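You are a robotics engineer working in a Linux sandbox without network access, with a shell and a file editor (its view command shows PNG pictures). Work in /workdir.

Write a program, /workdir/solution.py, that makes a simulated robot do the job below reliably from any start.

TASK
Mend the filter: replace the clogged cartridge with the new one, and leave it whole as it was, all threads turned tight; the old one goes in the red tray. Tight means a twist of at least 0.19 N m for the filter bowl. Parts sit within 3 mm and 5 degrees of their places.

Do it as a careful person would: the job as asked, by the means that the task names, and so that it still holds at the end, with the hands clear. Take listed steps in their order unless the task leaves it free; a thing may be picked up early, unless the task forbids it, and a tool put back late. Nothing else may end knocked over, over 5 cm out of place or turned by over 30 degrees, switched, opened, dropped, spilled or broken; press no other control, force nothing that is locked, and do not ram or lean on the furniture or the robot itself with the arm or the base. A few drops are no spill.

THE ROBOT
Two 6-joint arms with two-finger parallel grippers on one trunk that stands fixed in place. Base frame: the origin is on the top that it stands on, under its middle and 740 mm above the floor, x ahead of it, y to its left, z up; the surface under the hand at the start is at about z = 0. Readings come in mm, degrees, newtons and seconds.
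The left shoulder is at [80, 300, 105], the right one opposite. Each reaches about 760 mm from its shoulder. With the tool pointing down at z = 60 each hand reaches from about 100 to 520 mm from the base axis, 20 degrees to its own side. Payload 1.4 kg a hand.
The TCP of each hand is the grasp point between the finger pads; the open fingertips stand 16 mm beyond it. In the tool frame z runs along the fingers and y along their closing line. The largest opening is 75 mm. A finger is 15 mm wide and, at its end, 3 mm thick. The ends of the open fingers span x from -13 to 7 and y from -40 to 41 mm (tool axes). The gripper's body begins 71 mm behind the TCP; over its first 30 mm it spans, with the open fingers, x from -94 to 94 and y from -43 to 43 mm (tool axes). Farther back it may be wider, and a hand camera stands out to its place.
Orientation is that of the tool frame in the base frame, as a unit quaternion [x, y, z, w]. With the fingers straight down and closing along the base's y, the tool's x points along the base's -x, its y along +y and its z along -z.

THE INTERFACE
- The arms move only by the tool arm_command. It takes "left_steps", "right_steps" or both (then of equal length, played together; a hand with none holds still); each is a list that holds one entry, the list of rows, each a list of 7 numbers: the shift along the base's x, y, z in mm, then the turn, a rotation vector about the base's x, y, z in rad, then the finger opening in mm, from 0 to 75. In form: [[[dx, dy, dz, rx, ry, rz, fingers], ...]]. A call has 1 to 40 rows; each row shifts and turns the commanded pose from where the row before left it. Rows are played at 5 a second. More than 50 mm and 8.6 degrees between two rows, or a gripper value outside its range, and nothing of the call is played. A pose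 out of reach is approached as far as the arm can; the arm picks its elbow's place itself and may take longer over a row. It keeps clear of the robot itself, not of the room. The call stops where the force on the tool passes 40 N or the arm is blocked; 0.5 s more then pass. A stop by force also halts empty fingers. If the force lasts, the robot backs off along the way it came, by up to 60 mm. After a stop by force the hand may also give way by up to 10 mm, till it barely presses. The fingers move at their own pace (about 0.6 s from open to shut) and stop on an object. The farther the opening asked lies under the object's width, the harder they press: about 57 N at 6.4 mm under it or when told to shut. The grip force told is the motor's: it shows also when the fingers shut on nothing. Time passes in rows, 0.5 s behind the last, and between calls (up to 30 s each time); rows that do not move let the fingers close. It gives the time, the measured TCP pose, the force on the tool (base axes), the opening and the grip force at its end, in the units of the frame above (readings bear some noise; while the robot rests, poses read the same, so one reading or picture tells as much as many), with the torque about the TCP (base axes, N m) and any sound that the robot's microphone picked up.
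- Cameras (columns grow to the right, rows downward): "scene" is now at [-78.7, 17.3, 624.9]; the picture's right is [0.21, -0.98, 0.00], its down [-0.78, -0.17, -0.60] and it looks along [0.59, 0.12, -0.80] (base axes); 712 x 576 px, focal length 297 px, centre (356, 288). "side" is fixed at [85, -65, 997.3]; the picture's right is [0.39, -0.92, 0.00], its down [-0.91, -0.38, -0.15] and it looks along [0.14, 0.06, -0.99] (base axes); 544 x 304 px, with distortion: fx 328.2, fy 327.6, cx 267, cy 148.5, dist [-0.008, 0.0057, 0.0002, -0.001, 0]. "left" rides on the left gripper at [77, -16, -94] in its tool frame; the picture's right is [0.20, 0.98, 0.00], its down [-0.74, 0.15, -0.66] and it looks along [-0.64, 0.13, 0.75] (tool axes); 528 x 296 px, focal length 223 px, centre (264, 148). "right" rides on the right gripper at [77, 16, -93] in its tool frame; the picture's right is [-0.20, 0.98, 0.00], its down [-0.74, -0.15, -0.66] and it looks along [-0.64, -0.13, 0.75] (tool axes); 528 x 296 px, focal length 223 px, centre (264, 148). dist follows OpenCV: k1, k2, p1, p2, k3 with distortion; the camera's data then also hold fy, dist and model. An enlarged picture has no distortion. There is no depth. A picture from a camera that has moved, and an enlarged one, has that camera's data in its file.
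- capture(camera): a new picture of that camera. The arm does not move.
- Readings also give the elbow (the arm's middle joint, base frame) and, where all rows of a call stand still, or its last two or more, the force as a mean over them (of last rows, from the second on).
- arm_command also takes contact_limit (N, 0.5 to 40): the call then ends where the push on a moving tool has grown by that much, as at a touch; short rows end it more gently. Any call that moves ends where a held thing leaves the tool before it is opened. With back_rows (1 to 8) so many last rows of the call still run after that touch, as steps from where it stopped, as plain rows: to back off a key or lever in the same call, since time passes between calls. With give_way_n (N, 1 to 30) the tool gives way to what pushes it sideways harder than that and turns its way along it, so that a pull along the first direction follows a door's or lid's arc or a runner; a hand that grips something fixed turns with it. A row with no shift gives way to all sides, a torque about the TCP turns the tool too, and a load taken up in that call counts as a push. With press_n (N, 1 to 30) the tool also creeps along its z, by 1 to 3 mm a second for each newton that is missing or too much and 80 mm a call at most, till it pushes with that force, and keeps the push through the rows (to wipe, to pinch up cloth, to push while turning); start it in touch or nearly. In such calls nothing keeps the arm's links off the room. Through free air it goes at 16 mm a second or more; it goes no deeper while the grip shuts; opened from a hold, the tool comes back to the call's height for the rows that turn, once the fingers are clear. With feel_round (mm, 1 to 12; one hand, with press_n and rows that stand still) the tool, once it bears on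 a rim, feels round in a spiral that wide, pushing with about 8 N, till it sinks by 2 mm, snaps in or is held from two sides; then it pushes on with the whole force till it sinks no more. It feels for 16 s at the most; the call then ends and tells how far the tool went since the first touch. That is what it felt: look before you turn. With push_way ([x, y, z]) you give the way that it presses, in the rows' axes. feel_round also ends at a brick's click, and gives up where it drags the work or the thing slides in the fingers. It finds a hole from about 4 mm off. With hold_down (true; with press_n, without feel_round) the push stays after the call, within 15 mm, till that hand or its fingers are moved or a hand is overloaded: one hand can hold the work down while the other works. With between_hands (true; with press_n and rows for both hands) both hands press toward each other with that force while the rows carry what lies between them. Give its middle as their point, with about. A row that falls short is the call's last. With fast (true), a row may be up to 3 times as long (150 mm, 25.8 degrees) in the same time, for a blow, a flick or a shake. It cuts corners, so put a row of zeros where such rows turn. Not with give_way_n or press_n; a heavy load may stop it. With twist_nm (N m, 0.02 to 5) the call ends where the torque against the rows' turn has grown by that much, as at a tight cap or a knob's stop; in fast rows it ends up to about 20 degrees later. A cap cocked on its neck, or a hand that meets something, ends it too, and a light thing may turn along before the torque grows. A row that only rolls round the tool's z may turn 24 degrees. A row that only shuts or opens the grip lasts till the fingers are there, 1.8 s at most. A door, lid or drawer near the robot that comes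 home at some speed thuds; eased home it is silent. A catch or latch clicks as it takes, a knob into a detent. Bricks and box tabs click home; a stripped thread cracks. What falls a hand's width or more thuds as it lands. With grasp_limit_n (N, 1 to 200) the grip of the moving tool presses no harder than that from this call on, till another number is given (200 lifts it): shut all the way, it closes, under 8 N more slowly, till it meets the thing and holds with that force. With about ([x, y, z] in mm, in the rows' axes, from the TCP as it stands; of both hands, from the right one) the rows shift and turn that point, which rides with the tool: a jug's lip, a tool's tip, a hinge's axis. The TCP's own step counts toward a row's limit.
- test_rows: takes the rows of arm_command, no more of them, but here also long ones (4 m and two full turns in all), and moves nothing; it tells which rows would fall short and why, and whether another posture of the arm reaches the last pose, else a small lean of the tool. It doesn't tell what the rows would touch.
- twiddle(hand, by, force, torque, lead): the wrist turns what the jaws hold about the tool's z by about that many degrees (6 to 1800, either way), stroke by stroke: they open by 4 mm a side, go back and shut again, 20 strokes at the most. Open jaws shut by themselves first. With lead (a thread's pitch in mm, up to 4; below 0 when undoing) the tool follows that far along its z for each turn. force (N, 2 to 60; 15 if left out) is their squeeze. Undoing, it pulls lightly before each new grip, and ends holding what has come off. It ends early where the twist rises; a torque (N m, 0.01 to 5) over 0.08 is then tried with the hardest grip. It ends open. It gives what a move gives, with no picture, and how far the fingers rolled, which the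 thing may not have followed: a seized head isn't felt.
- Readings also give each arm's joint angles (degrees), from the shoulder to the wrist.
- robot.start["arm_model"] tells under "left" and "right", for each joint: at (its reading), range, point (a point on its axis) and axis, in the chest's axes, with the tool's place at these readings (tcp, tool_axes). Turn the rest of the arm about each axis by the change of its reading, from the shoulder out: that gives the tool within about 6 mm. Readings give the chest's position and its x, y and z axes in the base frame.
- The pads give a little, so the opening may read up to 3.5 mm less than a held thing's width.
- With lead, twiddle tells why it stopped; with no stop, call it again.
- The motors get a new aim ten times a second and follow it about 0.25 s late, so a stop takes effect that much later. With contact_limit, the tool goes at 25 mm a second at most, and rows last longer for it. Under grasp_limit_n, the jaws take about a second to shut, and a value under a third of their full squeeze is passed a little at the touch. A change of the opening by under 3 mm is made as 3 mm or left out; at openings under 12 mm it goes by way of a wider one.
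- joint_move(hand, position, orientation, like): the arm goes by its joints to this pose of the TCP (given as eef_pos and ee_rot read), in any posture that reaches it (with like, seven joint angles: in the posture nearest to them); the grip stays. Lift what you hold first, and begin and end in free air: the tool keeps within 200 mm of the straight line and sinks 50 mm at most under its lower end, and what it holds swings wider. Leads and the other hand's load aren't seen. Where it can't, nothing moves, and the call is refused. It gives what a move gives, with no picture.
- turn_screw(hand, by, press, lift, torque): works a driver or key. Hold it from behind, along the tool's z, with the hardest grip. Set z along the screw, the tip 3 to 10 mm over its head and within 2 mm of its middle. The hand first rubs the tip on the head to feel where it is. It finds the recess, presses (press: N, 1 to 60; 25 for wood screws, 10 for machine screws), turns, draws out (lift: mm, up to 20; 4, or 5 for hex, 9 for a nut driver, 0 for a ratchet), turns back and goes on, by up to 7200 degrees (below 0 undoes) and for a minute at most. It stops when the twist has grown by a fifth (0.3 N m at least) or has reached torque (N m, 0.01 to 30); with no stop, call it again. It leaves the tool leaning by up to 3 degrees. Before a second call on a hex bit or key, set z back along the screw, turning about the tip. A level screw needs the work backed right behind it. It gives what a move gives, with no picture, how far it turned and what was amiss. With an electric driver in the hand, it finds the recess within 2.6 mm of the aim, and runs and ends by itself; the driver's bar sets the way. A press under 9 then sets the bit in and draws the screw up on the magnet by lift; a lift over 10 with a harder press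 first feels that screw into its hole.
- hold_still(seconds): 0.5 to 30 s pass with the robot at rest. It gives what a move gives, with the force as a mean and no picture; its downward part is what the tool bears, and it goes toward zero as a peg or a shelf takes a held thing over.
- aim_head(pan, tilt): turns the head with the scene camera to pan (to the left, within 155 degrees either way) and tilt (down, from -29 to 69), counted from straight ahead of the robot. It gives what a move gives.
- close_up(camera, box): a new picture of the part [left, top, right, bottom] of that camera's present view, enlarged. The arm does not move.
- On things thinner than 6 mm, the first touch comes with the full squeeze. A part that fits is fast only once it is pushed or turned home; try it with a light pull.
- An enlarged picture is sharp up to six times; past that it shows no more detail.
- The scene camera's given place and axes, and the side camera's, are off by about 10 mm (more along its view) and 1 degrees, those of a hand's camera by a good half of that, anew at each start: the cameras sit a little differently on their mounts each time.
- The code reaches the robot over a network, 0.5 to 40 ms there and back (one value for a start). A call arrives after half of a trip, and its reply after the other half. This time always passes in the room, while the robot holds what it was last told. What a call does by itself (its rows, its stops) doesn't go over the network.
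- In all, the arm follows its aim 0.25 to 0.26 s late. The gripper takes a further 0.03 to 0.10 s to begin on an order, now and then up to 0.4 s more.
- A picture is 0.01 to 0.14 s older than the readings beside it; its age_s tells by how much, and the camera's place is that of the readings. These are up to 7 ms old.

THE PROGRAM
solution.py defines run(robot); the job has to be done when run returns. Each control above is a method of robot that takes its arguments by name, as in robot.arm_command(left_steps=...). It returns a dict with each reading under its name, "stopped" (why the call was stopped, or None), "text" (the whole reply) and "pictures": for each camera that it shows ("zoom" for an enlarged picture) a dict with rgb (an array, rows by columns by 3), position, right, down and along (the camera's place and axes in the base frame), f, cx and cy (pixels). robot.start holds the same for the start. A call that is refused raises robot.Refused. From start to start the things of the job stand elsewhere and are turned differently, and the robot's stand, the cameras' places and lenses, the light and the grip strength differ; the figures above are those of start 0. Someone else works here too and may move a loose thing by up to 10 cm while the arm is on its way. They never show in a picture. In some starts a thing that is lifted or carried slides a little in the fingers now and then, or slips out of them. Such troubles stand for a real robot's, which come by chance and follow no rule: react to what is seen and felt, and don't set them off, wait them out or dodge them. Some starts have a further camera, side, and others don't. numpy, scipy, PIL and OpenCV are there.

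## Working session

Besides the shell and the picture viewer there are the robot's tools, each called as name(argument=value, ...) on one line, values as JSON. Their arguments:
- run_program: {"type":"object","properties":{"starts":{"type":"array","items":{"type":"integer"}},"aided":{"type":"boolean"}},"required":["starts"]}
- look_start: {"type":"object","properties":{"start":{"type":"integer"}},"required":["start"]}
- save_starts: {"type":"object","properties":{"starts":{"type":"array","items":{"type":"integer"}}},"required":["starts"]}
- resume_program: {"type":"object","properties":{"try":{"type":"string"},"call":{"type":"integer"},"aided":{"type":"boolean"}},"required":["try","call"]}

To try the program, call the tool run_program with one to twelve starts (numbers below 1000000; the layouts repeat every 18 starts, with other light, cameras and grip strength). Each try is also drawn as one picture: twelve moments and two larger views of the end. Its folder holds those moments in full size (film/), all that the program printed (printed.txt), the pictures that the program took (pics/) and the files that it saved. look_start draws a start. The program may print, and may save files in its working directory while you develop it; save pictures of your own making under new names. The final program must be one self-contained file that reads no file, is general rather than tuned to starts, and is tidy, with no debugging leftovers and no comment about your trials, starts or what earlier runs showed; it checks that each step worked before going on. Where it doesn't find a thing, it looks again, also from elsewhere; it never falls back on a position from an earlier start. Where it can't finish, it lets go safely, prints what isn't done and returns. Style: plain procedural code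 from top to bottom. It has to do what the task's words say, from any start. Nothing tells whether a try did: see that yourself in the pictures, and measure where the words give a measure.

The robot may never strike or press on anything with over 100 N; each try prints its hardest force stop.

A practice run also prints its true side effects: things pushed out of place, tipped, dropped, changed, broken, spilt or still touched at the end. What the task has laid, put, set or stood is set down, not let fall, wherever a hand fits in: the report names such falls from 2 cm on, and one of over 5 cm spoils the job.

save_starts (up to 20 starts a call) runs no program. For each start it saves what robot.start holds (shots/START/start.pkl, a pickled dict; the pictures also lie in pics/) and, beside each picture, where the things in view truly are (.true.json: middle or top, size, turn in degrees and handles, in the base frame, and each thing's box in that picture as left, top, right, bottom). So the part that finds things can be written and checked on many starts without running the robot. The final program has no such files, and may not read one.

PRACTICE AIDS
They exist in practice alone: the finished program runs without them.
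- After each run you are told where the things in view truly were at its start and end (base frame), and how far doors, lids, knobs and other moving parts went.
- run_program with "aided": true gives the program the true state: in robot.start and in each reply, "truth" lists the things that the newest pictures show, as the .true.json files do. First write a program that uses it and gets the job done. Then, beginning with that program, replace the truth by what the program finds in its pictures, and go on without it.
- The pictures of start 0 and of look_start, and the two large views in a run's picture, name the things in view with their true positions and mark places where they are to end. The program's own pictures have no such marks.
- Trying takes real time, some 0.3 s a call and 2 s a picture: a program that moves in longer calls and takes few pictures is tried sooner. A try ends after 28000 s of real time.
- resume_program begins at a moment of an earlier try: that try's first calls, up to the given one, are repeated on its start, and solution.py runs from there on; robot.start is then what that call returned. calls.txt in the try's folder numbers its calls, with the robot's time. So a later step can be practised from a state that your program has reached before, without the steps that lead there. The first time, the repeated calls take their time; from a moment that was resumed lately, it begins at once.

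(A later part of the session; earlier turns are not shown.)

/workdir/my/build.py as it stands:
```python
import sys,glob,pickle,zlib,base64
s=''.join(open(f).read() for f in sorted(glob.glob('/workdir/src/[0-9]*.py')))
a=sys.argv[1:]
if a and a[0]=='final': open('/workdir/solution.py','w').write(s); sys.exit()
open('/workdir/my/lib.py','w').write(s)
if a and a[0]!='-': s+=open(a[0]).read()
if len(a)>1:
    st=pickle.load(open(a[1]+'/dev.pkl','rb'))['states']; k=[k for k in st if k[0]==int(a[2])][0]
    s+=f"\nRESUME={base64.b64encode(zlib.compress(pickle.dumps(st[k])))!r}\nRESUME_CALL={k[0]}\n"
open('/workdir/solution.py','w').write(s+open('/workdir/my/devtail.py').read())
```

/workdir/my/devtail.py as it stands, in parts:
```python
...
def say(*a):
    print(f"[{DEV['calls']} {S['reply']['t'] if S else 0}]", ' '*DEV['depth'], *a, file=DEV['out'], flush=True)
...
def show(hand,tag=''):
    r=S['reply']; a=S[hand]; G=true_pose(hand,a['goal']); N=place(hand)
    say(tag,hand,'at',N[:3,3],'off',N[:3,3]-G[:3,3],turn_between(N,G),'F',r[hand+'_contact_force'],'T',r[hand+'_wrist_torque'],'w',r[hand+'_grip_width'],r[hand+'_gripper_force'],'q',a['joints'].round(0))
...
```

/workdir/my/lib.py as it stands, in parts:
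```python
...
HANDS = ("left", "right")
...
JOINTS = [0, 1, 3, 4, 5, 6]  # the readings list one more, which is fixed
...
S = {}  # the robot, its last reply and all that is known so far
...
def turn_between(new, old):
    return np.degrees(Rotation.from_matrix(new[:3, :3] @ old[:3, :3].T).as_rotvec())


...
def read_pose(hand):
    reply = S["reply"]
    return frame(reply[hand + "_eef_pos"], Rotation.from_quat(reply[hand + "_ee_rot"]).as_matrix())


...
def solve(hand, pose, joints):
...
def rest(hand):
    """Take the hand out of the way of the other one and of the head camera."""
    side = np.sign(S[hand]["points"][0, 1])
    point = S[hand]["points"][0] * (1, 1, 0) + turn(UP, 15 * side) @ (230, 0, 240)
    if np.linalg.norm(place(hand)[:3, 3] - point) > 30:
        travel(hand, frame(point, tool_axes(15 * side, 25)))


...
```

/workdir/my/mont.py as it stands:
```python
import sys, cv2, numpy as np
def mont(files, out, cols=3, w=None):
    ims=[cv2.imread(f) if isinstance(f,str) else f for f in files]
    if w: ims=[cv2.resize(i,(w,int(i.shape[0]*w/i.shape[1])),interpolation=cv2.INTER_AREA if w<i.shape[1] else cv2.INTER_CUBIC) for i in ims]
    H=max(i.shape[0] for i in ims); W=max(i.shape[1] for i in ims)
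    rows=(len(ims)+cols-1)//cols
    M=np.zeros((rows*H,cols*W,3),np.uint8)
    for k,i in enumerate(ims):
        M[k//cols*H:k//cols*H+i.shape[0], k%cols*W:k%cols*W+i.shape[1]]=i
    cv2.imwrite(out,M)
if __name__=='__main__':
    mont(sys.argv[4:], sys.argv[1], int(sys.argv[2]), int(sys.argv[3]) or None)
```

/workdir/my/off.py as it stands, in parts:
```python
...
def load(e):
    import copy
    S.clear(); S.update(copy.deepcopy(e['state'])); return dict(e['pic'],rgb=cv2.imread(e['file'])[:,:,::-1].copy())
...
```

```bash
cd /workdir; cat > my/t41.py <<'E'
from off import *
from scipy.optimize import least_squares
(T,P,sd),(T2,P2,sd2),B,OK=pickle.load(open('selfgeo.pkl','rb'))
def clear(v,T,P,sd):
    top,x0,hx,hy=v[:4]; out=[]
    for x,y,z,r in v[4:].reshape(-1,4):
        c=T[:,:3,3]+T[:,:3,0]*x+T[:,:3,1]*(y*sd)[:,None]+T[:,:3,2]*z-P[:,0]*(1,1,0)
        d=np.maximum(np.c_[np.abs(c[:,0]-x0)-hx,np.abs(c[:,1])-hy,c[:,2]-top],0)
        out.append(np.linalg.norm(d,axis=1)-r)
    return np.array(out)
rng=np.random.default_rng(0); best=[]
for K in (2,3,4):
  for tr in range(6):
    v0=np.r_[100,0,30,30,89,20,-102,46,np.c_[rng.uniform(-80,80,K-1),rng.uniform(-40,40,K-1),rng.uniform(-110,0,K-1),rng.uniform(50,90,K-1)].ravel()]
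    r=least_squares(lambda v:np.r_[clear(v,T,P,sd).min(0),np.minimum(clear(v,T2,P2,sd2).min(0),0),(v-v0)*.01],v0,loss='soft_l1',f_scale=4,max_nfev=60)
    c=clear(r.x,T,P,sd); best.append((r.cost,K,r.x,c))
for K in (2,3,4):
    cost,K,x,c=min([b for b in best if b[1]==K],key=lambda b:b[0]); print(round(cost),x.round(1),np.bincount(c.argmin(0)),np.percentile(c.min(0),[0,1,5,50,95,99,100]))
for i in np.argsort(-c.min(0))[:12]:
    h,q,o=B[i]; print(h,round(o['az']),round(o['lean']),round(o['swing']),o['op'],q.round(),round(o['z']),c[:,i].round())
import matplotlib
E
cd my; OMP_NUM_THREADS=1 python3 t41.py
```

```text
1 [ 178.4   50.4   82.7  121.2   79.4   13.  -112.2    0.    11.8  -11.2  -44.     0. ] [171 294] [-0. -0. -0. -0. -0. -0.  0.]
5961 [  88.7    1.6  -11.6   -6.    93.7   19.9 -101.5   86.5  -49.9    1.7  -41.6  153.5   91.2   16.4  -51.2   62.7] [250 162  53] [-23.8 -13.2  -8.4   0.5  11.4  37.4  48.2]
2 [ 157.7   68.7   73.8  145.5   87.    12.4 -107.3  -10.8    0.9  -14.7  -20.4    0.    70.2   -3.   -12.5   -2.1   56.   -11.2  -79.8    0. ] [  0 289   0 176] [-0. -0. -0. -0. -0. -0.  0.]
left -75 82 -11 58 [ 55. -74. 173.   0.  59.  -5.] 122 [11. 66. 67.  0.]
left -9 17 -18 75 [  8. -33. 134.  64.  85. -18.] 97 [28.  7.  2.  0.]
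left 4 34 -17 30 [-13. -48. 134.  64.  75. -23.] 134 [28.  0.  2. 12.]
left -55 34 -6 75 [ 51. -50. 133.  64.  85.  -8.] 141 [35.  0.  2. 19.]
left -10 75 -18 30 [-36. -78. 164.  36.  30. -29.] 110 [11. 31. 18. -0.]
right -16 26 -5 30 [-15. -36. 140.  50.  93.   5.] 81 [11. 17.  2. -0.]
left 14 21 -24 58 [-16. -30. 141.  49.  81. -25.] 60 [11. 28.  2. -0.]
left -23 34 -21 58 [ 16. -36. 144.  41.  75. -24.] 73 [11. 47.  3. -0.]
left 29 30 -1 58 [-29. -34. 140.  44.  90.  -1.] 83 [11. 21.  2. -0.]
left -46 58 11 75 [ 64. -64. 145.  45. 114.  16.] 152 [11.  5.  2. -0.]
left -5 15 12 30 [  5. -25. 145.  45.  93.  12.] 28 [11. 18.  2. -0.]
right -26 32 15 30 [-31. -34. 155.  29.  79. -18.] 21 [11. 23.  2. -0.]Traceback (most recent call last):
  File "/workdir/my/t41.py", line 21, in <module>
    import matplotlib
ModuleNotFoundError: No module named 'matplotlib'
```

```bash
cd /workdir; cat > my/t42.py <<'E'
from off import *
(T,P,sd),(T2,P2,sd2),B,OK=pickle.load(open('selfgeo.pkl','rb'))
im=np.full((700,1400,3),255,np.uint8)
c=T[:,:3,3]+T[:,:3,0]*89+T[:,:3,1]*(20*sd)[:,None]+T[:,:3,2]*-102-P[:,0]*(1,1,0)
for p,s,(h,q,o) in zip(c,sd,B):
    if abs(o['swing'])<26:
        col=cv2.applyColorMap(np.uint8([[np.clip((p[2]-30)*1.5,0,255)]]),cv2.COLORMAP_JET)[0,0].tolist()
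        cv2.circle(im,(int(200+p[0]*3),int(450-p[1]*s*3)),4,col,-1)
        col=cv2.applyColorMap(np.uint8([[np.clip((abs(o['az']))*3.3,0,255)]]),cv2.COLORMAP_JET)[0,0].tolist()
        cv2.circle(im,(int(800+np.hypot(*p[:2])*3),int(690-p[2]*3)),4,col,-1)
cv2.drawMarker(im,(200,450),(0,0,0)); cv2.line(im,(800,0),(800,700),(0,0,0))
cv2.imwrite('m.png',im)
E
cd my; OMP_NUM_THREADS=1 python3 t42.py
```

```text
(no output)
```

View /workdir/my/m.png

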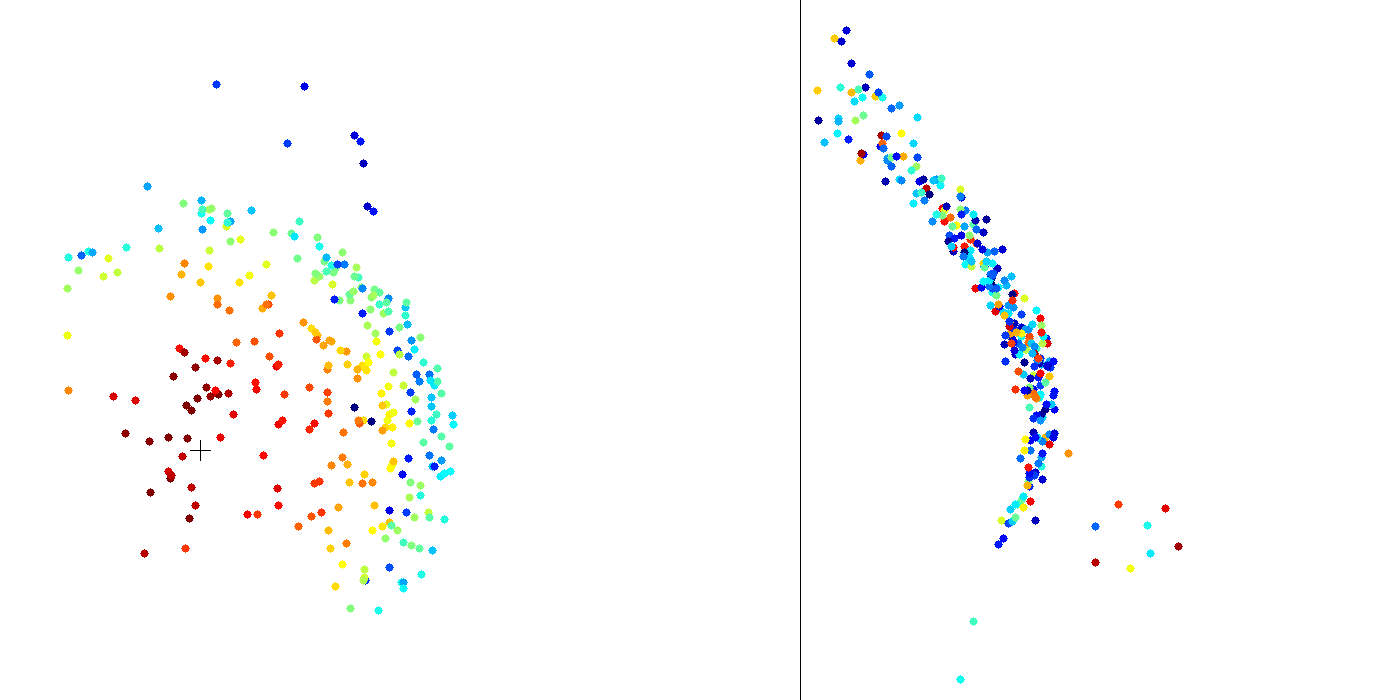

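```bash
cd /workdir; cat > my/t41.py <<'E'
from off import *
from scipy.optimize import least_squares
(T,P,sd),(T2,P2,sd2),B,OK=pickle.load(open('selfgeo.pkl','rb'))
def seg(c,a,b):
    d=b-a; t=np.clip(((c-a)*d).sum(1)/(d*d).sum(1),0,1); return np.linalg.norm(c-a-t[:,None]*d,axis=1)
def clear(v,T,P,sd,full=False):
    z0,z1,off,rarm,hy,rpl=v[:6]; out=[]; base=P[:,0]*(1,1,0); sh=base+(P[:,1]-P[:,0])*(1,1,0)*off
    for x,y,z,r in v[6:].reshape(-1,4):
        c=T[:,:3,3]+T[:,:3,0]*x+T[:,:3,1]*(y*sd)[:,None]+T[:,:3,2]*z
        out+=[seg(c,sh+(0,0,z0),sh+(0,0,z1))-r,seg(c,P[:,1],P[:,2])-r-rarm,seg(c,base+(0,-hy,0),base+(0,hy,0))-r-rpl]
    return np.array(out)
rng=np.random.default_rng(0); best=[]
for K in (2,3,4,5):
  for tr in range(5):
    v0=np.r_[70,105,0,-10,100,-20,89,20,-102,78,np.c_[rng.uniform(-40,40,K-1),rng.uniform(-40,40,K-1),rng.uniform(-110,0,K-1),rng.uniform(70,110,K-1)].ravel()]
    r=least_squares(lambda v:np.r_[clear(v,T,P,sd).min(0),np.minimum(clear(v,T2,P2,sd2).min(0),0),(v-v0)*.02],v0,loss='soft_l1',f_scale=4,max_nfev=40)
    c=clear(r.x,T,P,sd); best.append((r.cost,K,r.x,c))
  cost,K,x,c=min([b for b in best if b[1]==K],key=lambda b:b[0]); print(round(cost),x.round(1),np.bincount(c.argmin(0)),np.percentile(c.min(0),[0,1,5,50,95,99,100]),flush=True)
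for i in np.argsort(-c.min(0))[:12]:
    h,q,o=B[i]; print(h,round(o['az']),round(o['lean']),round(o['swing']),o['op'],q.round(),round(o['z']),c[:,i].round())
E
cd my; OMP_NUM_THREADS=1 python3 t41.py
```

```text
4099 [ 103.3  104.8    0.8   -9.5   96.9    1.4   83.6   18.2 -112.3   66.8  -53.1    1.3  -51.1  127.4] [192  99  12 144   0  18] [-19.8 -13.3  -7.9   0.5   8.5  16.2  22.8]
3283 [  99.3   99.2   -0.5  -20.8   94.4  -10.6   84.9   18.  -117.9   80.5  -20.3   30.4  -51.3  107.    -2.8  -52.6  -55.    80.9] [ 29 262  13   1  64   7   5  84] [-22.2  -9.3  -7.    0.5   6.7  16.4  24.4]
2693 [  99.2   99.2   -0.7  -24.5   93.9  -14.2   85.4   18.1 -118.    83.9   -3.5  -56.3  -66.6   80.4  -20.3   31.   -51.1  110.4  -12.6  -31.8  -16.4   94.2] [ 33 260  13   5  52   0   2  64   7   0  28   1] [-22.3  -9.1  -6.1   0.4   5.7  13.5  24.6]
2595 [ 104.3  103.5    0.9   -7.1   94.6    7.3   82.4   17.9 -111.4   65.    -4.5  -55.   -65.8   58.4  -12.   -28.8  -12.6   71.   -21.    30.5  -49.5   87.8   16.1  -68.7  -40.4   34.5] [187 106  13  52   0   0  22   0   1  66   0   6  12] [-20.3  -9.   -5.9   0.2   6.2  13.3  24.6]
left -56 0 -47 58 [ 67. -23. 136.  67.  90. -36.] 70 [ 38.  27. 123. 107. 113. 123.  75.  81.  55.  25.  30.  34. 132. 138. 141.]
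right 65 9 57 58 [ 70. -28. 137.  65.  83. -51.] 68 [ 48.  50. 120. 118. 123. 118.  87.  93.  52.  24.  30.  32. 147. 153. 135.]
right 67 16 57 58 [ 66. -32. 139.  64.  76. -57.] 68 [ 43.  48. 111. 114. 119. 116.  85.  91.  50.  20.  26.  32. 145. 151. 131.]
left -45 0 -61 58 [ 62. -32. 126.  85.  90. -44.] 130 [ 91.  50. 181. 107. 112. 166.  52.  57.  94.  17.  20.  88. 127. 133. 181.]
left -17 36 17 75 [ 25. -38. 157.  28. 104.  21.] 24 [ 24.  31.  15.  82.  88. 109. 117. 123. 118.  95. 101.  98. 114. 121. 118.]
left 1 2 -50 75 [ 13. -34. 129.  83.  89. -37.] 122 [ 74.  30. 159.  94. 100. 168.  42.  48. 106.  12.  17.  97. 113. 118. 170.]
right 56 18 48 30 [ 54. -37. 145.  61.  76. -49.] 53 [ 16.  22.  86.  94. 100. 111.  75.  81.  47.  11.  16.  21. 127. 133. 129.]
left -59 19 -59 30 [ 55. -34. 144.  62.  73. -63.] 54 [ 38.  44. 100. 106. 112. 112.  82.  88.  46.  10.  16.  21. 141. 147. 131.]
left 21 5 51 58 [-33. -35. 126.  86.  93.  40.] 135 [100.  71. 181.  49.  39. 139.  10.  15.  85.  52.  58. 129.  41.  30. 134.]
left -31 62 19 58 [ 53. -59. 162.  23. 126.  22.] 86 [ 35.  42.   9.  78.  84. 122. 117. 123. 135.  94. 100. 103. 115. 121. 141.]
right 24 4 24 58 [ 28. -16. 137.  56.  89. -20.] 42 [  8.   9.  93. 116. 122. 153. 104. 110. 108.  64.  70.  71. 138. 144. 162.]
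right -6 1 23 75 [ -2. -15. 135.  59.  90. -18.] 47 [ 12.   8.  99. 112. 118. 142.  97. 103. 107.  61.  67.  97. 132. 138. 140.]
```

```bash
cd /workdir; sed -n 122,141p runs/019_start4/log.txt | cut -c1-330; sed -n 190,210p runs/019_start10/log.txt | cut -c1-300
```

```text
[118 214.9]    observe 118 right ['bowl'] share 0.55 [-0.  0. -0.] [-0.  0.  0.] bowl: est [  1.   -0.3 104.6] tilt 1.1 ERR [ 1.  -0.3 -2.4] true tilt 0
[118 214.9]    observe 118 right ['bowl'] share 0.59 [-0.  -0.   0.1] [-0.  0. -0.] bowl: est [  0.5  -0.6 105.3] tilt 1.6 ERR [ 0.5 -0.6 -1.7] true tilt 0
[121 217.9]    reach(3) right at [251.7 -42.7 166.2] off [-0.1  0.  -0.8] [-0.1  0.2  0. ] F [0.8, 0.5, 0.2] T [0.02, 0.01, -0.02] w 74.8 0.0 q [53. 18. 74. 86. 91. -4.]
[122 219.0]    reach(1) right at [252.4 -43.3 134.4] off [ 0.2 -1.   0.4] [ 0.5 -0.4 -0.2] F [0.6, 0.5, 1.1] T [0.0, 0.04, 0.04] w 74.8 0.0 q [52. 20. 79. 82. 91. -4.]
[124 220.9]    reach(2) right at [252.8 -43.   99.6] off [ 0.6 -0.8 -1.4] [ 0.1  0.  -0. ] F [-0.4, -0.4, -0.8] T [-0.02, -0.04, -0.03] w 74.8 0.1 q [52. 20. 86. 74. 91. -4.]
[125 220.9]    observe 125 right ['head', 'board'] share 0.96 [1.  0.7 0.7] [ 0.2 -0.2  0. ]
[128 224.9]    reach(2) right at [253.1 -42.   95.8] off [ 1.3  0.1 -0.2] [ 0.9 -0.  -0.1] F [1.0, 0.1, -1.0] T [0.03, 0.0, 0.0] w 74.8 0.1 q [45. 14. 95. 71. 90. 58.]
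[129 226.6]    set_fingers(1) right at [251.9 -42.1  95.5] off [ 0.1  0.  -0.5] [ 0.8  0.1 -0.2] F [1.1, 0.5, 0.4] T [0.07, -0.01, -0.03] w 54.7 32.5 q [45. 14. 96. 71. 90. 59.]
[131 232.2]    STOPPED stopped in row 11 (right hand): the held thing left the tool; the commanded pose is now the measured one
[131 232.2]    TEXT ['stopped in row 11 (right hand): the held thing left the tool; the commanded pose is now the measured one']
[131 235.5]    TROUBLE stopped in row 11 (right hand): the held thing left the tool; the commanded pose is now the measured one
[131 235.5]   TROUBLE stopped in row 11 (right hand): the held thing left the tool; the commanded pose is now the measured one
[131 235.5]  > take_stock
[132 236.9]   set_fingers(1) right at [254.2  -5.6  95.2] off [-3.3 -7.3  0.7] [-1.9  0.6  0.1] F [-1.2, 0.0, -0.7] T [0.02, -0.01, 0.02] w 75.0 0.1 q [ 58.  20.  88.  67.  89. -32.]
[133 238.8]   > search tray
[133 238.8]    > rest left
[133 238.8]    > rest right
[134 239.5]     TROUBLE out of reach
[134 239.5]    TROUBLE out of reach
[134 239.5]   TROUBLE out of reach
[187 311.2]    observe 187 right ['bowl'] share 0.73 [-0.  0.  0.] [ 0. -0.  0.] bowl: est [  0.4  -0.5 106. ] tilt 0.3 ERR [ 0.4 -0.5 -1. ] true tilt 0
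[189 313.3]    reach(2) right at [ 249.4 -103.8  171.2] off [-0.1 -1.7  0.4] [-0.1  0.2  0.3] F [0.1, 0.6, 1.4] T [0.02, -0.03, -0.01] w 74.5 0.0 q [46. -3. 97. 71. 90. -2.]
[190 314.4]    reach(1) right at [ 249.5 -103.   137.4] off [-0.1 -0.9 -0.4] [-0.2  0.2  0.3] F [0.6, -0.4, 0.4] T [0.01, 0.03, 0.01] w 74.5 0.0 q [ 46.  -4. 105.  64.  90.  -2.]
[192 315.9]    reach(2) right at [ 249.1 -103.1  133.8] off [-0.4 -1.   0.1] [-0.1  0.   0.3] F [0.9, 0.4, 1.1] T [0.02, 0.0, 0.0] w 74.5 0.0 q [ 46.  -4. 106.  63.  91.  -2.]
[193 317.9]    set_fingers(1) right at [ 248.6 -102.6  133.7] off [-0.9 -0.5 -0.1] [0.1 0.2 0. ] F [0.6, 0.2, -0.2] T [-0.08, 0.02, 0.04] w 55.1 26.4 q [ 46.  -4. 106.  62.  90.  -2.]
[195 319.9]   observe 195 right ['bowl'] share 0.75 [-0. -0.  0.] [ 0.  0. -0.] bowl: est [ -1.2  -1.1 185.1] tilt 0.5 ERR [-0.2 -2.1 -0.9] true tilt 2
[195 319.9]   observe 195 right ['bowl'] share 0.75 [-0. -0.  0.] [ 0.  0. -0.] bowl: est [ -1.2  -1.1 185.1] tilt 0.5 ERR [-0.2 -2.1 -0.9] true tilt 2
[195 319.9]   > park bowl
[195 319.9]    > set_down bowl board
[195 319.9]     > rest left
[196 323.6]     TROUBLE out of reach
[196 323.6]    TROUBLE out of reach
[196 323.6]   TROUBLE out of reach
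[196 323.6]  > take_stock
[197 325.5]   TROUBLE out of reach
[197 325.5]  > take_stock
[198 329.5]   > park bowl
[198 329.5]    > set_down bowl board
[198 329.5]     > rest left
[200 331.5]     observe 200 right ['head', 'board'] share 0.96 [ 2.1  8.7 -2.1] [-0.  -0.7  1.3]
[201 331.5]     observe 201 right ['bowl'] share 0.65 [ 0. -0. -0.] [-0.  0.  0.] bowl: est [ -38.1 -262.1   83.2] tilt 1.4 ERR [-0.1 -0.1 -2.8] true tilt 3
```

```bash
cd /workdir; cat > my/t41.py <<'E'
from off import *
from scipy.optimize import least_squares
(T,P,sd),(T2,P2,sd2),B,OK=pickle.load(open('selfgeo.pkl','rb'))
def seg(c,a,b):
    d=b-a; t=np.clip(((c-a)*d).sum(1)/(d*d).sum(1),0,1); return np.linalg.norm(c-a-t[:,None]*d,axis=1)
def clear(v,T,P,sd,full=False):
    hy=v[0]; out=[]; base=P[:,0]*(1,1,0)
    for x,y,z,r in v[1:].reshape(-1,4):
        c=T[:,:3,3]+T[:,:3,0]*x+T[:,:3,1]*(y*sd)[:,None]+T[:,:3,2]*z
        out+=[seg(c,P[:,1],P[:,2])-r,seg(c,base+(0,-hy,0),base+(0,hy,0))-r]
    return np.array(out)
for v0 in ([97,84,18,-112,64,-53,0,-51,127],[97,84,18,-112,64,-20,30,-51,95,-3,-52,-55,70]):
    v0=np.array(v0,float)
    r=least_squares(lambda v:np.r_[clear(v,T,P,sd).min(0),np.minimum(clear(v,T2,P2,sd2).min(0),0),(v-v0)*.02],v0,loss='soft_l1',f_scale=8,max_nfev=40)
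    c=clear(r.x,T,P,sd); print(r.x.round(1),np.bincount(c.argmin(0)),np.percentile(c.min(0),[0,1,5,50,95,99,100]),flush=True)
print(S.keys())
E
cd my; OMP_NUM_THREADS=1 python3 t41.py
```

```text
[ 112.    81.5   17.8 -117.8   62.6  -54.4    1.2  -49.3  124.3] [295  11 140  19] [-20.  -12.4  -8.6   0.8   9.3  18.4  22.3]
[ 114.    81.5   17.7 -118.    62.6  -20.    30.4  -50.2   86.5   -0.5  -54.6  -54.5   58.3] [295  12  66   5  87] [-12.3  -9.3  -7.    0.5   9.2  20.5  23.8]
dict_keys([])
```

```bash
cd /workdir; cat > my/e31.py <<'E'


def resumed():
    show('right'); say(S['right']['aim'][:3,3],read_pose('right')[:3,3],turn_between(S['right']['aim'],read_pose('right')),solve('right',S['right']['aim'],S['right']['joints']))
    try: rest('right')
    except Trouble: pass
    say(S['reply']['text'])
E
python3 my/build.py my/e31.py runs/019_start4 133
```

```text
(no output)
```

resume_program(try="019_start4", call=133, aided=true)

```text
start 4: the program ran to its end; ended at 240 s after 1 calls; force stops 0; side effects: none; picture: runs/024_start4/film.png
truly, at the start (base frame, mm): new cartridge middle [191.0, -172.0, 47.0], turned -142.0 degrees; centring cap middle [250.0, -50.0, 126.0], turned -90.0 degrees; filter bowl middle [250.0, -50.0, 98.0], turned -90.0 degrees; clogged cartridge middle [250.0, -50.0, 91.0], turned -90.0 degrees; scrap tray top [260.0, 155.0, 16.0], turned -90.0 degrees; yellow t-shirt middle [476.0, 406.0, 35.0], its own corners (two of the hem, then the upper outer ends) [[572.0, 420.0, 2.0], [485.0, 440.0, 2.0], [400.0, 473.0, 1.0], [515.0, 319.0, 1.0]], the middle of its top edge [390.0, 356.0, 9.0], 22% lying open; teal t-shirt middle [389.0, -458.0, 29.0], its own corners (two of the hem, then the upper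 outer ends) [[443.0, -442.0, 1.0], [431.0, -505.0, 1.0], [397.0, -558.0, 2.0], [344.0, -442.0, 1.0]], the middle of its top edge [394.0, -512.0, 27.0], 21% lying open; red tray middle [260.0, 155.0, 27.0], turned -90.0 degrees; filter parts board middle [295.0, -50.0, 12.0], turned -90.0 degrees; filter leaflet middle [572.0, -61.0, 133.0], turned -92.0 degrees; filter head middle [250.0, -50.0, 42.0], turned -90.0 degrees
truly, at the end (base frame, mm): new cartridge middle [191.0, -172.0, 47.0], turned -142.0 degrees; centring cap middle [249.0, -51.0, 126.0], turned -89.0 degrees; filter bowl middle [250.0, -51.0, 107.0], turned 83.0 degrees; clogged cartridge middle [249.0, -51.0, 91.0], turned -89.0 degrees; scrap tray top [260.0, 155.0, 16.0], turned -90.0 degrees; filter head middle [250.0, -51.0, 42.0], turned -90.0 degrees; filter parts board middle [295.0, -50.0, 12.0], turned -90.0 degrees; red tray middle [260.0, 155.0, 27.0], turned -90.0 degrees; yellow t-shirt middle [476.0, 406.0, 35.0], its own corners (two of the hem, then the upper outer ends) [[572.0, 420.0, 2.0], [485.0, 440.0, 2.0], [400.0, 473.0, 1.0], [515.0, 319.0, 1.0]], the middle of its top edge [390.0, 356.0, 9.0], 22% lying open; filter leaflet middle [572.0, -61.0, 133.0], turned -92.0 degrees
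```

```bash
cd /workdir; cut -c1-600 runs/024_start4/log.txt | tail -30
```

```text
[133 238.8]   right at [252.3 -14.  176.7] off [-1.9 -8.4  1.5] [-1.4  0.1 -0.1] F [-0.2, -0.2, 0.1] T [0.01, 0.01, 0.0] w 75.0 0.1 q [ 58.  21.  67.  88.  90. -32.]
[133 238.8]  [260.1 -14.7 174.3] [258.1 -23.  175.9] [ 1.4 -0.1  0.1] [ 58.5  22.   66.2  86.3  89.3 -31.8]
[133 238.8]  > rest right
[134 238.8]   TEXT ['right hand out of reach, approached as far as the arm can: row 1 (row 1: joint 4 at its end (1 is at the shoulder); short by 13.0 mm and 2.0 degrees)']
[134 239.6]   TROUBLE out of reach
[134 239.6]  t: 239.6
left_eef_pos: [291.5, 350.1, 248.0]
left_ee_rot: [-0.148, 0.955, 0.02, 0.255]
left_contact_force: [-0.5, 0.0, 0.3]
left_wrist_torque: [0.01, 0.05, 0.02]
left_grip_width: 75.0
left_gripper_force: 0.0
left_joint angles: [-12.9, -18.5, 0.0, 93.0, 75.9, 90.2, 4.6]
left_elbow: [-2.1, 286.2, 354.9]
right_eef_pos: [261.5, -32.1, 175.8]
right_ee_rot: [-0.697, 0.716, 0.005, 0.033]
right_contact_force: [1.9, 3.3, 1.9]
right_wrist_torque: [-0.02, 0.06, 0.07]
right_grip_width: 75.0
right_gripper_force: 0.1
right_joint angles: [57.1, 20.5, 0.0, 68.1, 87.6, 90.3, -31.3]
right_elbow: [121.0, -205.1, 352.1]
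right hand out of reach, approached as far as the arm can: row 1 (row 1: joint 4 at its end (1 is at the shoulder); short by 13.0 mm and 2.0 degrees)
right joints allow a turn about the tool's z of: [20.0, -80.0]
chest position: [-0.0, -0.0, 104.9]
chest axes: [[1.0, 0.0, 0.0], [0.0, 1.0, 0.0], [0.0, 0.0, 1.0]]
head pan, tilt: [-3.9, 48.9]
[134 239.6]  real 0.7021498680114746 cpu 0.520760532
```

```bash
cd /workdir; cat > my/t43.py <<'E'
from off import *
D=[]
for s in (0,1,4,5,8,10):
    d=[]
    for e in pickle.load(open(f'/workdir/runs/019_start{s}/dev.pkl','rb'))['pics']:
        for h in HANDS: d.append(np.array(e['state']['reply'][h+'_joint angles'])[JOINTS]-e['state'][h]['joints'])
    d=np.array(d); print(s,d.min(0).round(2).tolist(),d.max(0).round(2).tolist())
E
cd my; python3 t43.py; cd ..; awk '/> fit_part cap/{f=1} f{print} /take_stock/{if(f) exit}' runs/019_start5/log.txt | cut -c1-250 | head -70
```

```text
0 [-0.15, -0.11, -0.21, -0.26, -0.15, -0.17] [0.15, 0.14, 0.14, 0.12, 0.13, 0.16]
1 [-0.15, -0.13, -0.28, -0.37, -0.15, -0.21] [0.17, 0.16, 0.18, 0.13, 0.19, 0.21]
4 [-0.16, -0.19, -0.1, -0.15, -0.13, -0.1] [0.14, 0.1, 0.24, 0.11, 0.23, 0.18]
5 [-0.14, -0.18, -0.09, -0.26, -0.19, -0.24] [0.1, 0.08, 0.18, 0.63, 0.19, 0.15]
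8 [-0.12, -0.16, -0.2, -0.09, -0.11, -0.13] [0.17, 0.19, 0.12, 0.16, 0.2, 0.15]
10 [-0.14, -0.21, -0.2, -0.32, -0.15, -0.19] [0.18, 0.16, 0.43, 0.11, 0.16, 0.16]
[217 303.0]  > fit_part cap 118
[217 303.0]   > pick cap 30
[217 303.0]    > rest left
[218 304.2]    set_fingers(1) right at [256.4 -54.2 159.5] off [ 2.  -0.7  1.4] [ 0.4 -0.4 -0.4] F [0.3, 0.6, 1.0] T [0.01, 0.0, -0.03] w 66.0 0.0 q [54. 10. 84. 74. 92. -1.]
[220 307.8]    observe 220 right ['head', 'board'] share 0.98 [ 2.5 -0.2  1.2] [ 0.2 -0.4 -0.3]
[221 307.8]    observe 221 right ['cap'] share 1.00 [-0.3  0.4  0.4] [ 0. -0.  0.] cap: est [ 123.3 -180.    19.3] tilt 0.3 ERR [ 0.3  1.  -0.7] true tilt 0
[223 309.5]    reach(2) right at [ 372.8 -234.4   52.5] off [-0.   0.9  0.3] [ 0.1  0.1 -0.1] F [-0.6, -0.7, 0.3] T [0.0, 0.0, 0.01] w 66.0 0.0 q [ 13.  13. 106.  52.  96.  17.]
[224 310.4]    reach(1) right at [ 372.  -235.2   36.6] off [-0.8  0.   1.4] [-0.   0.1 -0.2] F [1.4, 0.0, 1.8] T [-0.01, 0.04, 0.01] w 66.0 0.1 q [ 13.  14. 109.  48.  96.  17.]
[226 311.9]    reach(2) right at [ 371.9 -235.2   30.5] off [-0.9  0.  -0.7] [-0.   0.4 -0.1] F [-1.6, -0.5, 0.0] T [0.0, 0.01, 0.0] w 66.0 0.0 q [ 13.  14. 109.  47.  96.  17.]
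[227 313.4]    set_fingers(1) right at [ 371.9 -235.6   30.6] off [-0.8 -0.4 -0.6] [-0.2  0.4  0. ] F [-0.7, -0.1, 0.5] T [0.0, -0.02, -0.01] w 38.4 47.3 q [ 13.  15. 109.  47.  96.  17.]
[229 314.5]   observe 229 right ['cap'] share 1.00 [-0. -0.  0.] [-0. -0.  0.] cap: est [ 124.2 -180.9   45.3] tilt 1.6 ERR [0.2 1.1 0.3] true tilt 0
[229 314.5]   observe 229 right ['cap'] share 0.99 [ 0.   0.  -0.1] [ 0. -0. -0.] cap: est [ 123.8 -180.8   45.8] tilt 0.7 ERR [-0.2  1.2  0.8] true tilt 0
[229 314.5]   > rest left
[231 318.3]   observe 231 right ['head', 'board'] share 1.00 [-0.7 -1.  -1.1] [-0.4  0.1  0.3]
[232 318.3]   observe 232 right ['cap'] share 0.91 [ 0. -0. -0.] [-0. -0.  0.] cap: est [ -1.2  -2.4 146.5] tilt 1.3 ERR [ 0.8 -0.4  0.5] true tilt 2
[232 318.3]   observe 232 right ['cap'] share 0.91 [ 0. -0. -0.] [-0. -0.  0.] cap: est [ -1.2  -2.4 146.5] tilt 1.3 ERR [ 0.8 -0.4  0.5] true tilt 2
[235 320.8]   reach(3) right at [253.2 -55.  148.2] off [ 0.  -0.1  0.1] [-0.   0.  -0.1] F [0.4, -0.2, 1.0] T [-0.03, 0.0, 0.0] w 38.4 47.7 q [54. 11. 86. 73. 92. -1.]
[237 322.5]   press(1) right at [252.8 -55.7 145.6] off [-0.4 -0.8  8.5] [ 0.8 -0.7  0.1] F [0.3, 1.6, 7.3] T [-0.13, 0.0, 0.01] w 38.4 47.4 q [54. 10. 88. 71. 92. -2.]
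[238 323.5]   press(1) right at [253.3 -56.1 144.9] off [ 0.1 -1.3  7.8] [ 0.9 -0.8  0.1] F [-1.5, 0.2, 9.2] T [-0.1, -0.06, -0.04] w 38.4 47.0 q [54.  9. 89. 71. 92. -2.]
[239 324.4]   press(1) right at [252.9 -55.5 144.3] off [-0.3 -0.6  7.2] [ 1.  -0.9  0.1] F [0.2, 1.0, 14.9] T [-0.13, -0.18, -0.06] w 38.4 47.0 q [54.  9. 89. 71. 92. -2.]
[240 325.4]   press(1) right at [253.  -55.5 143.7] off [-0.2 -0.7  6.7] [ 1.1 -0.7  0.1] F [-0.2, -0.1, 19.4] T [-0.08, -0.22, -0.01] w 38.4 46.9 q [54.  9. 89. 71. 92. -2.]
[241 326.3]   press(1) right at [252.9 -55.6 142.7] off [-0.3 -0.7  5.6] [ 0.8 -0.6  0.2] F [-1.5, -0.4, 23.4] T [-0.06, -0.27, -0.06] w 38.4 46.6 q [54. 10. 89. 71. 92. -2.]
[242 327.2]   press(1) right at [252.4 -56.2 138.2] off [-0.8 -1.4  1.1] [ 0.  -0.1  0.1] F [-0.7, 0.6, 27.5] T [-0.12, -0.33, -0.02] w 38.4 47.4 q [54. 10. 89. 71. 92. -2.]
[243 329.3]   press(1) right at [253.2 -55.  144.4] off [ 0.  -0.1  7.3] [ 0.9 -0.8  0.1] F [-0.1, 0.5, 6.5] T [-0.04, -0.11, -0.01] w 38.4 47.2 q [54. 10. 88. 71. 92. -2.]
[245 330.3]   observe 245 right ['head', 'board'] share 0.98 [-0.1 -0.3 -0.9] [-0.1  0.1 -0. ]
[246 330.3]   observe 246 right ['cap'] share 0.94 [ 0. -0.  0.] [-0. -0.  0.] cap: est [ -0.1  -1.2 145.7] tilt 1.2 ERR [-0.1 -1.2 -0.3] true tilt 3
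[246 330.3]   observe 246 right ['cap'] share 0.94 [-0.  -0.   0.1] [ 0. -0.  0.] cap: est [  0.3  -0.8 145. ] tilt 0.9 ERR [ 0.3 -0.8 -1. ] true tilt 3
[249 332.8]   reach(3) right at [253.2 -55.6 148.3] off [ 0.5 -0.2  0.8] [ 0.2 -0.1 -0.1] F [-0.4, -0.8, 0.2] T [-0.03, 0.0, -0.05] w 38.4 47.4 q [53. 10. 87. 73. 91. -2.]
[251 334.6]   press(1) right at [252.4 -53.2 143.3] off [-0.3  2.2  6.7] [ 1.1 -0.8  0.2] F [-1.0, -2.2, 5.1] T [0.0, 0.05, 0.03] w 38.4 47.3 q [54.  9. 89. 70. 91. -2.]
[252 335.5]   press(1) right at [252.9 -53.6 143.1] off [0.2 1.8 6.5] [ 1.1 -0.8  0.1] F [-0.9, -0.2, 7.3] T [-0.06, -0.1, -0.01] w 38.4 46.6 q [54.  9. 89. 70. 91. -2.]
[253 336.4]   press(1) right at [253.7 -53.9 142.6] off [0.9 1.5 6.1] [ 1.1 -0.4  0.1] F [-0.5, -1.3, 13.4] T [-0.1, -0.13, -0.02] w 38.6 47.8 q [53.  9. 89. 70. 91. -2.]
[254 337.3]   press(1) right at [253.7 -53.8 142.1] off [0.9 1.6 5.5] [ 1.  -0.6  0.1] F [-0.8, -1.0, 16.8] T [-0.11, -0.2, 0.02] w 38.4 46.8 q [53.  9. 89. 70. 91. -2.]
[255 338.3]   press(1) right at [253.3 -53.9 141.2] off [0.5 1.5 4.6] [ 1.  -0.9  0.2] F [-0.1, -0.2, 22.1] T [-0.12, -0.24, 0.01] w 38.6 47.4 q [54.  9. 90. 70. 91. -2.]
[256 339.2]   press(1) right at [253.7 -55.2 136.2] off [ 1.   0.2 -0.4] [ 0.3 -0.8  0.3] F [-1.1, -0.4, 24.0] T [-0.1, -0.29, -0.01] w 38.4 47.0 q [54.  9. 90. 69. 92. -2.]
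[257 341.5]   press(1) right at [255.4 -54.6 142.4] off [2.7 0.8 5.9] [ 0.9 -1.2  0.2] F [-1.4, -2.0, 5.4] T [0.0, -0.05, -0.03] w 38.4 46.8 q [53.  9. 89. 70. 92. -2.]
[259 342.4]   observe 259 right ['head', 'board'] share 0.99 [ 0.4 -0.1  0. ] [-0.  -0.1  0. ]
[260 342.4]   observe 260 right ['cap'] share 0.91 [ 0.  0. -0.] [-0.  0.  0.] cap: est [  3.1   1.3 142.3] tilt 5.3 ERR [ 1.1  0.3 -0.7] true tilt 8
[260 342.4]   observe 260 right ['cap'] share 0.93 [ 0.   0.  -0.1] [-0. -0. -0.] cap: est [  1.9   0.3 144. ] tilt 7.8 ERR [-0.1 -0.7  1. ] true tilt 8
[262 344.8]   reach(2) right at [254.7 -55.6 146.2] off [0.2 0.6 0.5] [ 0.1 -0.2  0. ] F [2.0, 0.7, 0.8] T [-0.03, 0.07, 0.09] w 38.4 46.9 q [53.  3. 96. 63. 90. -2.]
[264 346.7]   press(1) right at [255.2 -56.3 143.3] off [ 0.6 -0.1  8.7] [ 1.1 -0.9  0.1] F [0.4, -1.5, 5.7] T [-0.07, 0.09, -0.02] w 38.4 47.1 q [52.  2. 98. 61. 90. -3.]
[265 347.6]   press(1) right at [255.  -56.4 142.6] off [ 0.4 -0.2  8. ] [ 1.  -0.8  0.1] F [0.0, 0.1, 12.1] T [-0.11, 0.19, -0.01] w 38.4 46.6 q [52.  2. 98. 61. 90. -3.]
[266 348.8]   press(1) right at [254.4 -56.8 141.9] off [-0.1 -0.6  7.2] [ 1.1 -0.4  0. ] F [-1.1, -1.4, 15.9] T [-0.12, 0.18, -0.08] w 38.4 46.5 q [52.  2. 98. 61. 89. -3.]
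[267 350.0]   press(1) right at [254.  -56.4 141.4] off [-0.5 -0.2  6.8] [ 1.1 -0.2  0.1] F [0.4, 0.0, 18.9] T [-0.12, 0.14, 0.0] w 38.4 46.7 q [52.  2. 98. 61. 89. -3.]
[268 351.1]   press(1) right at [253.3 -56.8 136.6] off [-1.2 -0.6  1.9] [0.6 0.3 0. ] F [0.2, 0.3, 23.5] T [-0.03, 0.1, -0.04] w 38.4 46.6 q [52.  2. 99. 60. 89. -3.]
[269 352.2]   press(1) right at [252.6 -58.  135.8] off [-2.  -1.8  1.2] [ 0.5  0.5 -0. ] F [-0.8, -0.6, 26.4] T [-0.01, 0.06, 0.0] w 38.4 46.5 q [52.  2. 99. 61. 89. -3.]
[270 355.3]   press(1) right at [255.4 -55.4 142.7] off [0.8 0.8 8. ] [ 1.4 -0.5 -0. ] F [-0.4, -0.6, 3.8] T [0.04, 0.04, -0.02] w 38.4 46.5 q [52.  2. 98. 61. 89. -3.]
[272 356.3]   observe 272 right ['head', 'board'] share 1.00 [-0.9  0.5 -0. ] [0.  0.1 0.1]
[273 356.3]   observe 273 right ['cap'] share 1.00 [ 0.  0. -0.] [-0.  0. -0.] cap: est [  3.2   0.9 143.3] tilt 0.8 ERR [ 0.2 -0.1 -0.7] true tilt 2
[273 356.3]   observe 273 right ['cap'] share 1.00 [-0. -0.  0.] [ 0. -0.  0.] cap: est [  3.4   1.1 143.1] tilt 0.5 ERR [ 0.4  0.1 -0.9] true tilt 2
[278 360.5]   reach(5) right at [248.9 -56.3 146.2] off [-1.   0.7 -0.1] [0.1 0.1 0.1] F [0.1, -0.3, -1.5] T [0.06, -0.02, 0.02] w 38.4 46.2 q [53.  1. 98. 62. 90. -2.]
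[280 362.4]   press(1) right at [250.5 -55.9 142.7] off [0.6 1.2 7.5] [ 1.1 -0.7 -0. ] F [-1.0, -1.5, 5.5] T [-0.06, 0.0, -0.08] w 38.4 46.1 q [ 53.   0. 100.  59.  90.  -2.]
[281 363.5]   press(1) right at [250.2 -56.1 142.4] off [0.3 1.  7.2] [ 1.1 -0.6  0.1] F [-0.9, -0.2, 9.6] T [-0.11, 0.06, 0.0] w 38.4 46.8 q [ 53.   0. 100.  59.  90.  -2.]
[282 364.6]   press(1) right at [250.  -56.2 141.9] off [0.1 0.9 6.7] [ 1.  -0.7  0.1] F [-0.3, 0.0, 14.7] T [-0.14, 0.02, -0.01] w 38.4 46.0 q [ 53.   0. 100.  59.  90.  -2.]
[283 365.8]   press(1) right at [249.4 -56.4 141.3] off [-0.5  0.7  6.1] [ 1.  -0.5  0.2] F [0.9, 0.4, 18.4] T [-0.15, 0.03, -0.01] w 38.4 46.4 q [ 53.   0. 100.  59.  90.  -2.]
[284 366.9]   press(1) right at [248.9 -57.8 137.6] off [-1.  -0.8  2.4] [0.7 0.2 0.2] F [0.2, 0.5, 23.1] T [-0.13, 0.03, -0.03] w 38.4 46.3 q [ 53.   0. 101.  59.  89.  -2.]
[285 368.0]   press(1) right at [247.7 -57.8 135.8] off [-2.2 -0.8  0.5] [0.5 0.5 0.2] F [0.6, 0.5, 27.0] T [-0.12, -0.08, -0.03] w 38.4 46.5 q [ 53.   1. 101.  59.  89.  -2.]
[286 371.1]   press(1) right at [250.  -54.8 142.6] off [0.  2.2 7.4] [ 1.5 -0.8  0.1] F [-1.0, -1.5, 3.9] T [0.05, -0.08, -0.02] w 38.4 46.5 q [ 53.  -0. 100.  59.  90.  -2.]
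[288 372.1]   observe 288 right ['head', 'board'] share 1.00 [ 0.  -0.2 -0. ] [-0.  -0.1  0. ]
[289 372.1]   observe 289 right ['cap'] share 1.00 [ 0.  0. -0.] [-0.  0.  0.] cap: est [ -1.7  -1.  143. ] tilt 1.0 ERR [0.3 0.  0. ] true tilt 2
[289 372.1]   observe 289 right ['cap'] share 1.00 [ 0.  0. -0.] [-0.  0.  0.] cap: est [ -1.7  -1.  143. ] tilt 1.0 ERR [0.3 0.  0. ] true tilt 2
[290 373.1]   reach(1) right at [251.3 -55.4 145.8] off [-0.4 -0.2 -0.4] [-0.1  0.3 -0. ] F [1.0, -0.1, -0.3] T [0.03, 0.0, 0.01] w 38.4 46.1 q [53.  1. 98. 61. 90. -2.]
[292 374.9]   press(1) right at [251.6 -55.7 142.4] off [-0.2 -0.5  7.2] [ 0.7 -0.3 -0.1] F [-0.3, -0.2, 6.1] T [-0.05, -0.03, -0.01] w 38.4 45.9 q [ 53.   0. 100.  59.  90.  -2.]
[293 376.1]   press(1) right at [251.2 -56.  142.1] off [-0.5 -0.8  6.9] [ 0.8 -0.3 -0.1] F [-0.1, 0.3, 10.3] T [-0.12, 0.01, -0.01] w 38.4 45.9 q [ 53.  -0. 100.  59.  90.  -2.]
[294 377.2]   press(1) right at [250.8 -55.7 141.4] off [-1.  -0.5  6.2] [ 0.7 -0.4  0.1] F [-0.1, -1.1, 14.4] T [-0.09, -0.02, -0.02] w 38.4 45.8 q [ 53.   0. 100.  59.  90.  -2.]
[295 378.3]   press(1) right at [250.4 -56.  139.9] off [-1.3 -0.8  4.7] [ 0.7 -0.2  0.2] F [-0.6, -1.0, 20.0] T [-0.23, -0.02, -0.02] w 38.4 46.1 q [ 53.  -0. 101.  59.  90.  -2.]
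[296 379.4]   press(1) right at [248.9 -57.2 136.1] off [-2.8 -2.   0.8] [0.1 0.4 0.2] F [0.0, 0.0, 21.9] T [-0.15, -0.06, 0.03] w 38.4 45.8 q [ 53.   0. 101.  59.  90.  -2.]
[297 380.7]   press(1) right at [249.1 -58.3 135.5] off [-2.7 -3.   0.3] [-0.1  0.4  0. ] F [-0.9, -0.1, 26.7] T [-0.15, -0.16, -0.04] w 38.4 45.6 q [ 53.   0. 101.  59.  90.  -2.]
[298 384.0]   press(1) right at [251.6 -55.2 142.3] off [-0.2  0.1  7.1] [ 1.1 -0.7  0.1] F [-1.1, -1.8, 4.6] T [0.03, -0.03, -0.02] w 38.4 45.7 q [ 53.  -0. 101.  59.  90.  -2.]
[300 384.9]   observe 300 right ['head', 'board'] share 0.99 [ 0.5 -0.3 -0. ] [-0.  -0.1 -0.1]
[301 384.9]   observe 301 right ['cap'] share 0.99 [-0.  0. -0.] [-0.  0. -0.] cap: est [ -1.    0.1 143. ] tilt 0.7 ERR [ 0.   0.1 -0. ] true tilt 2
```

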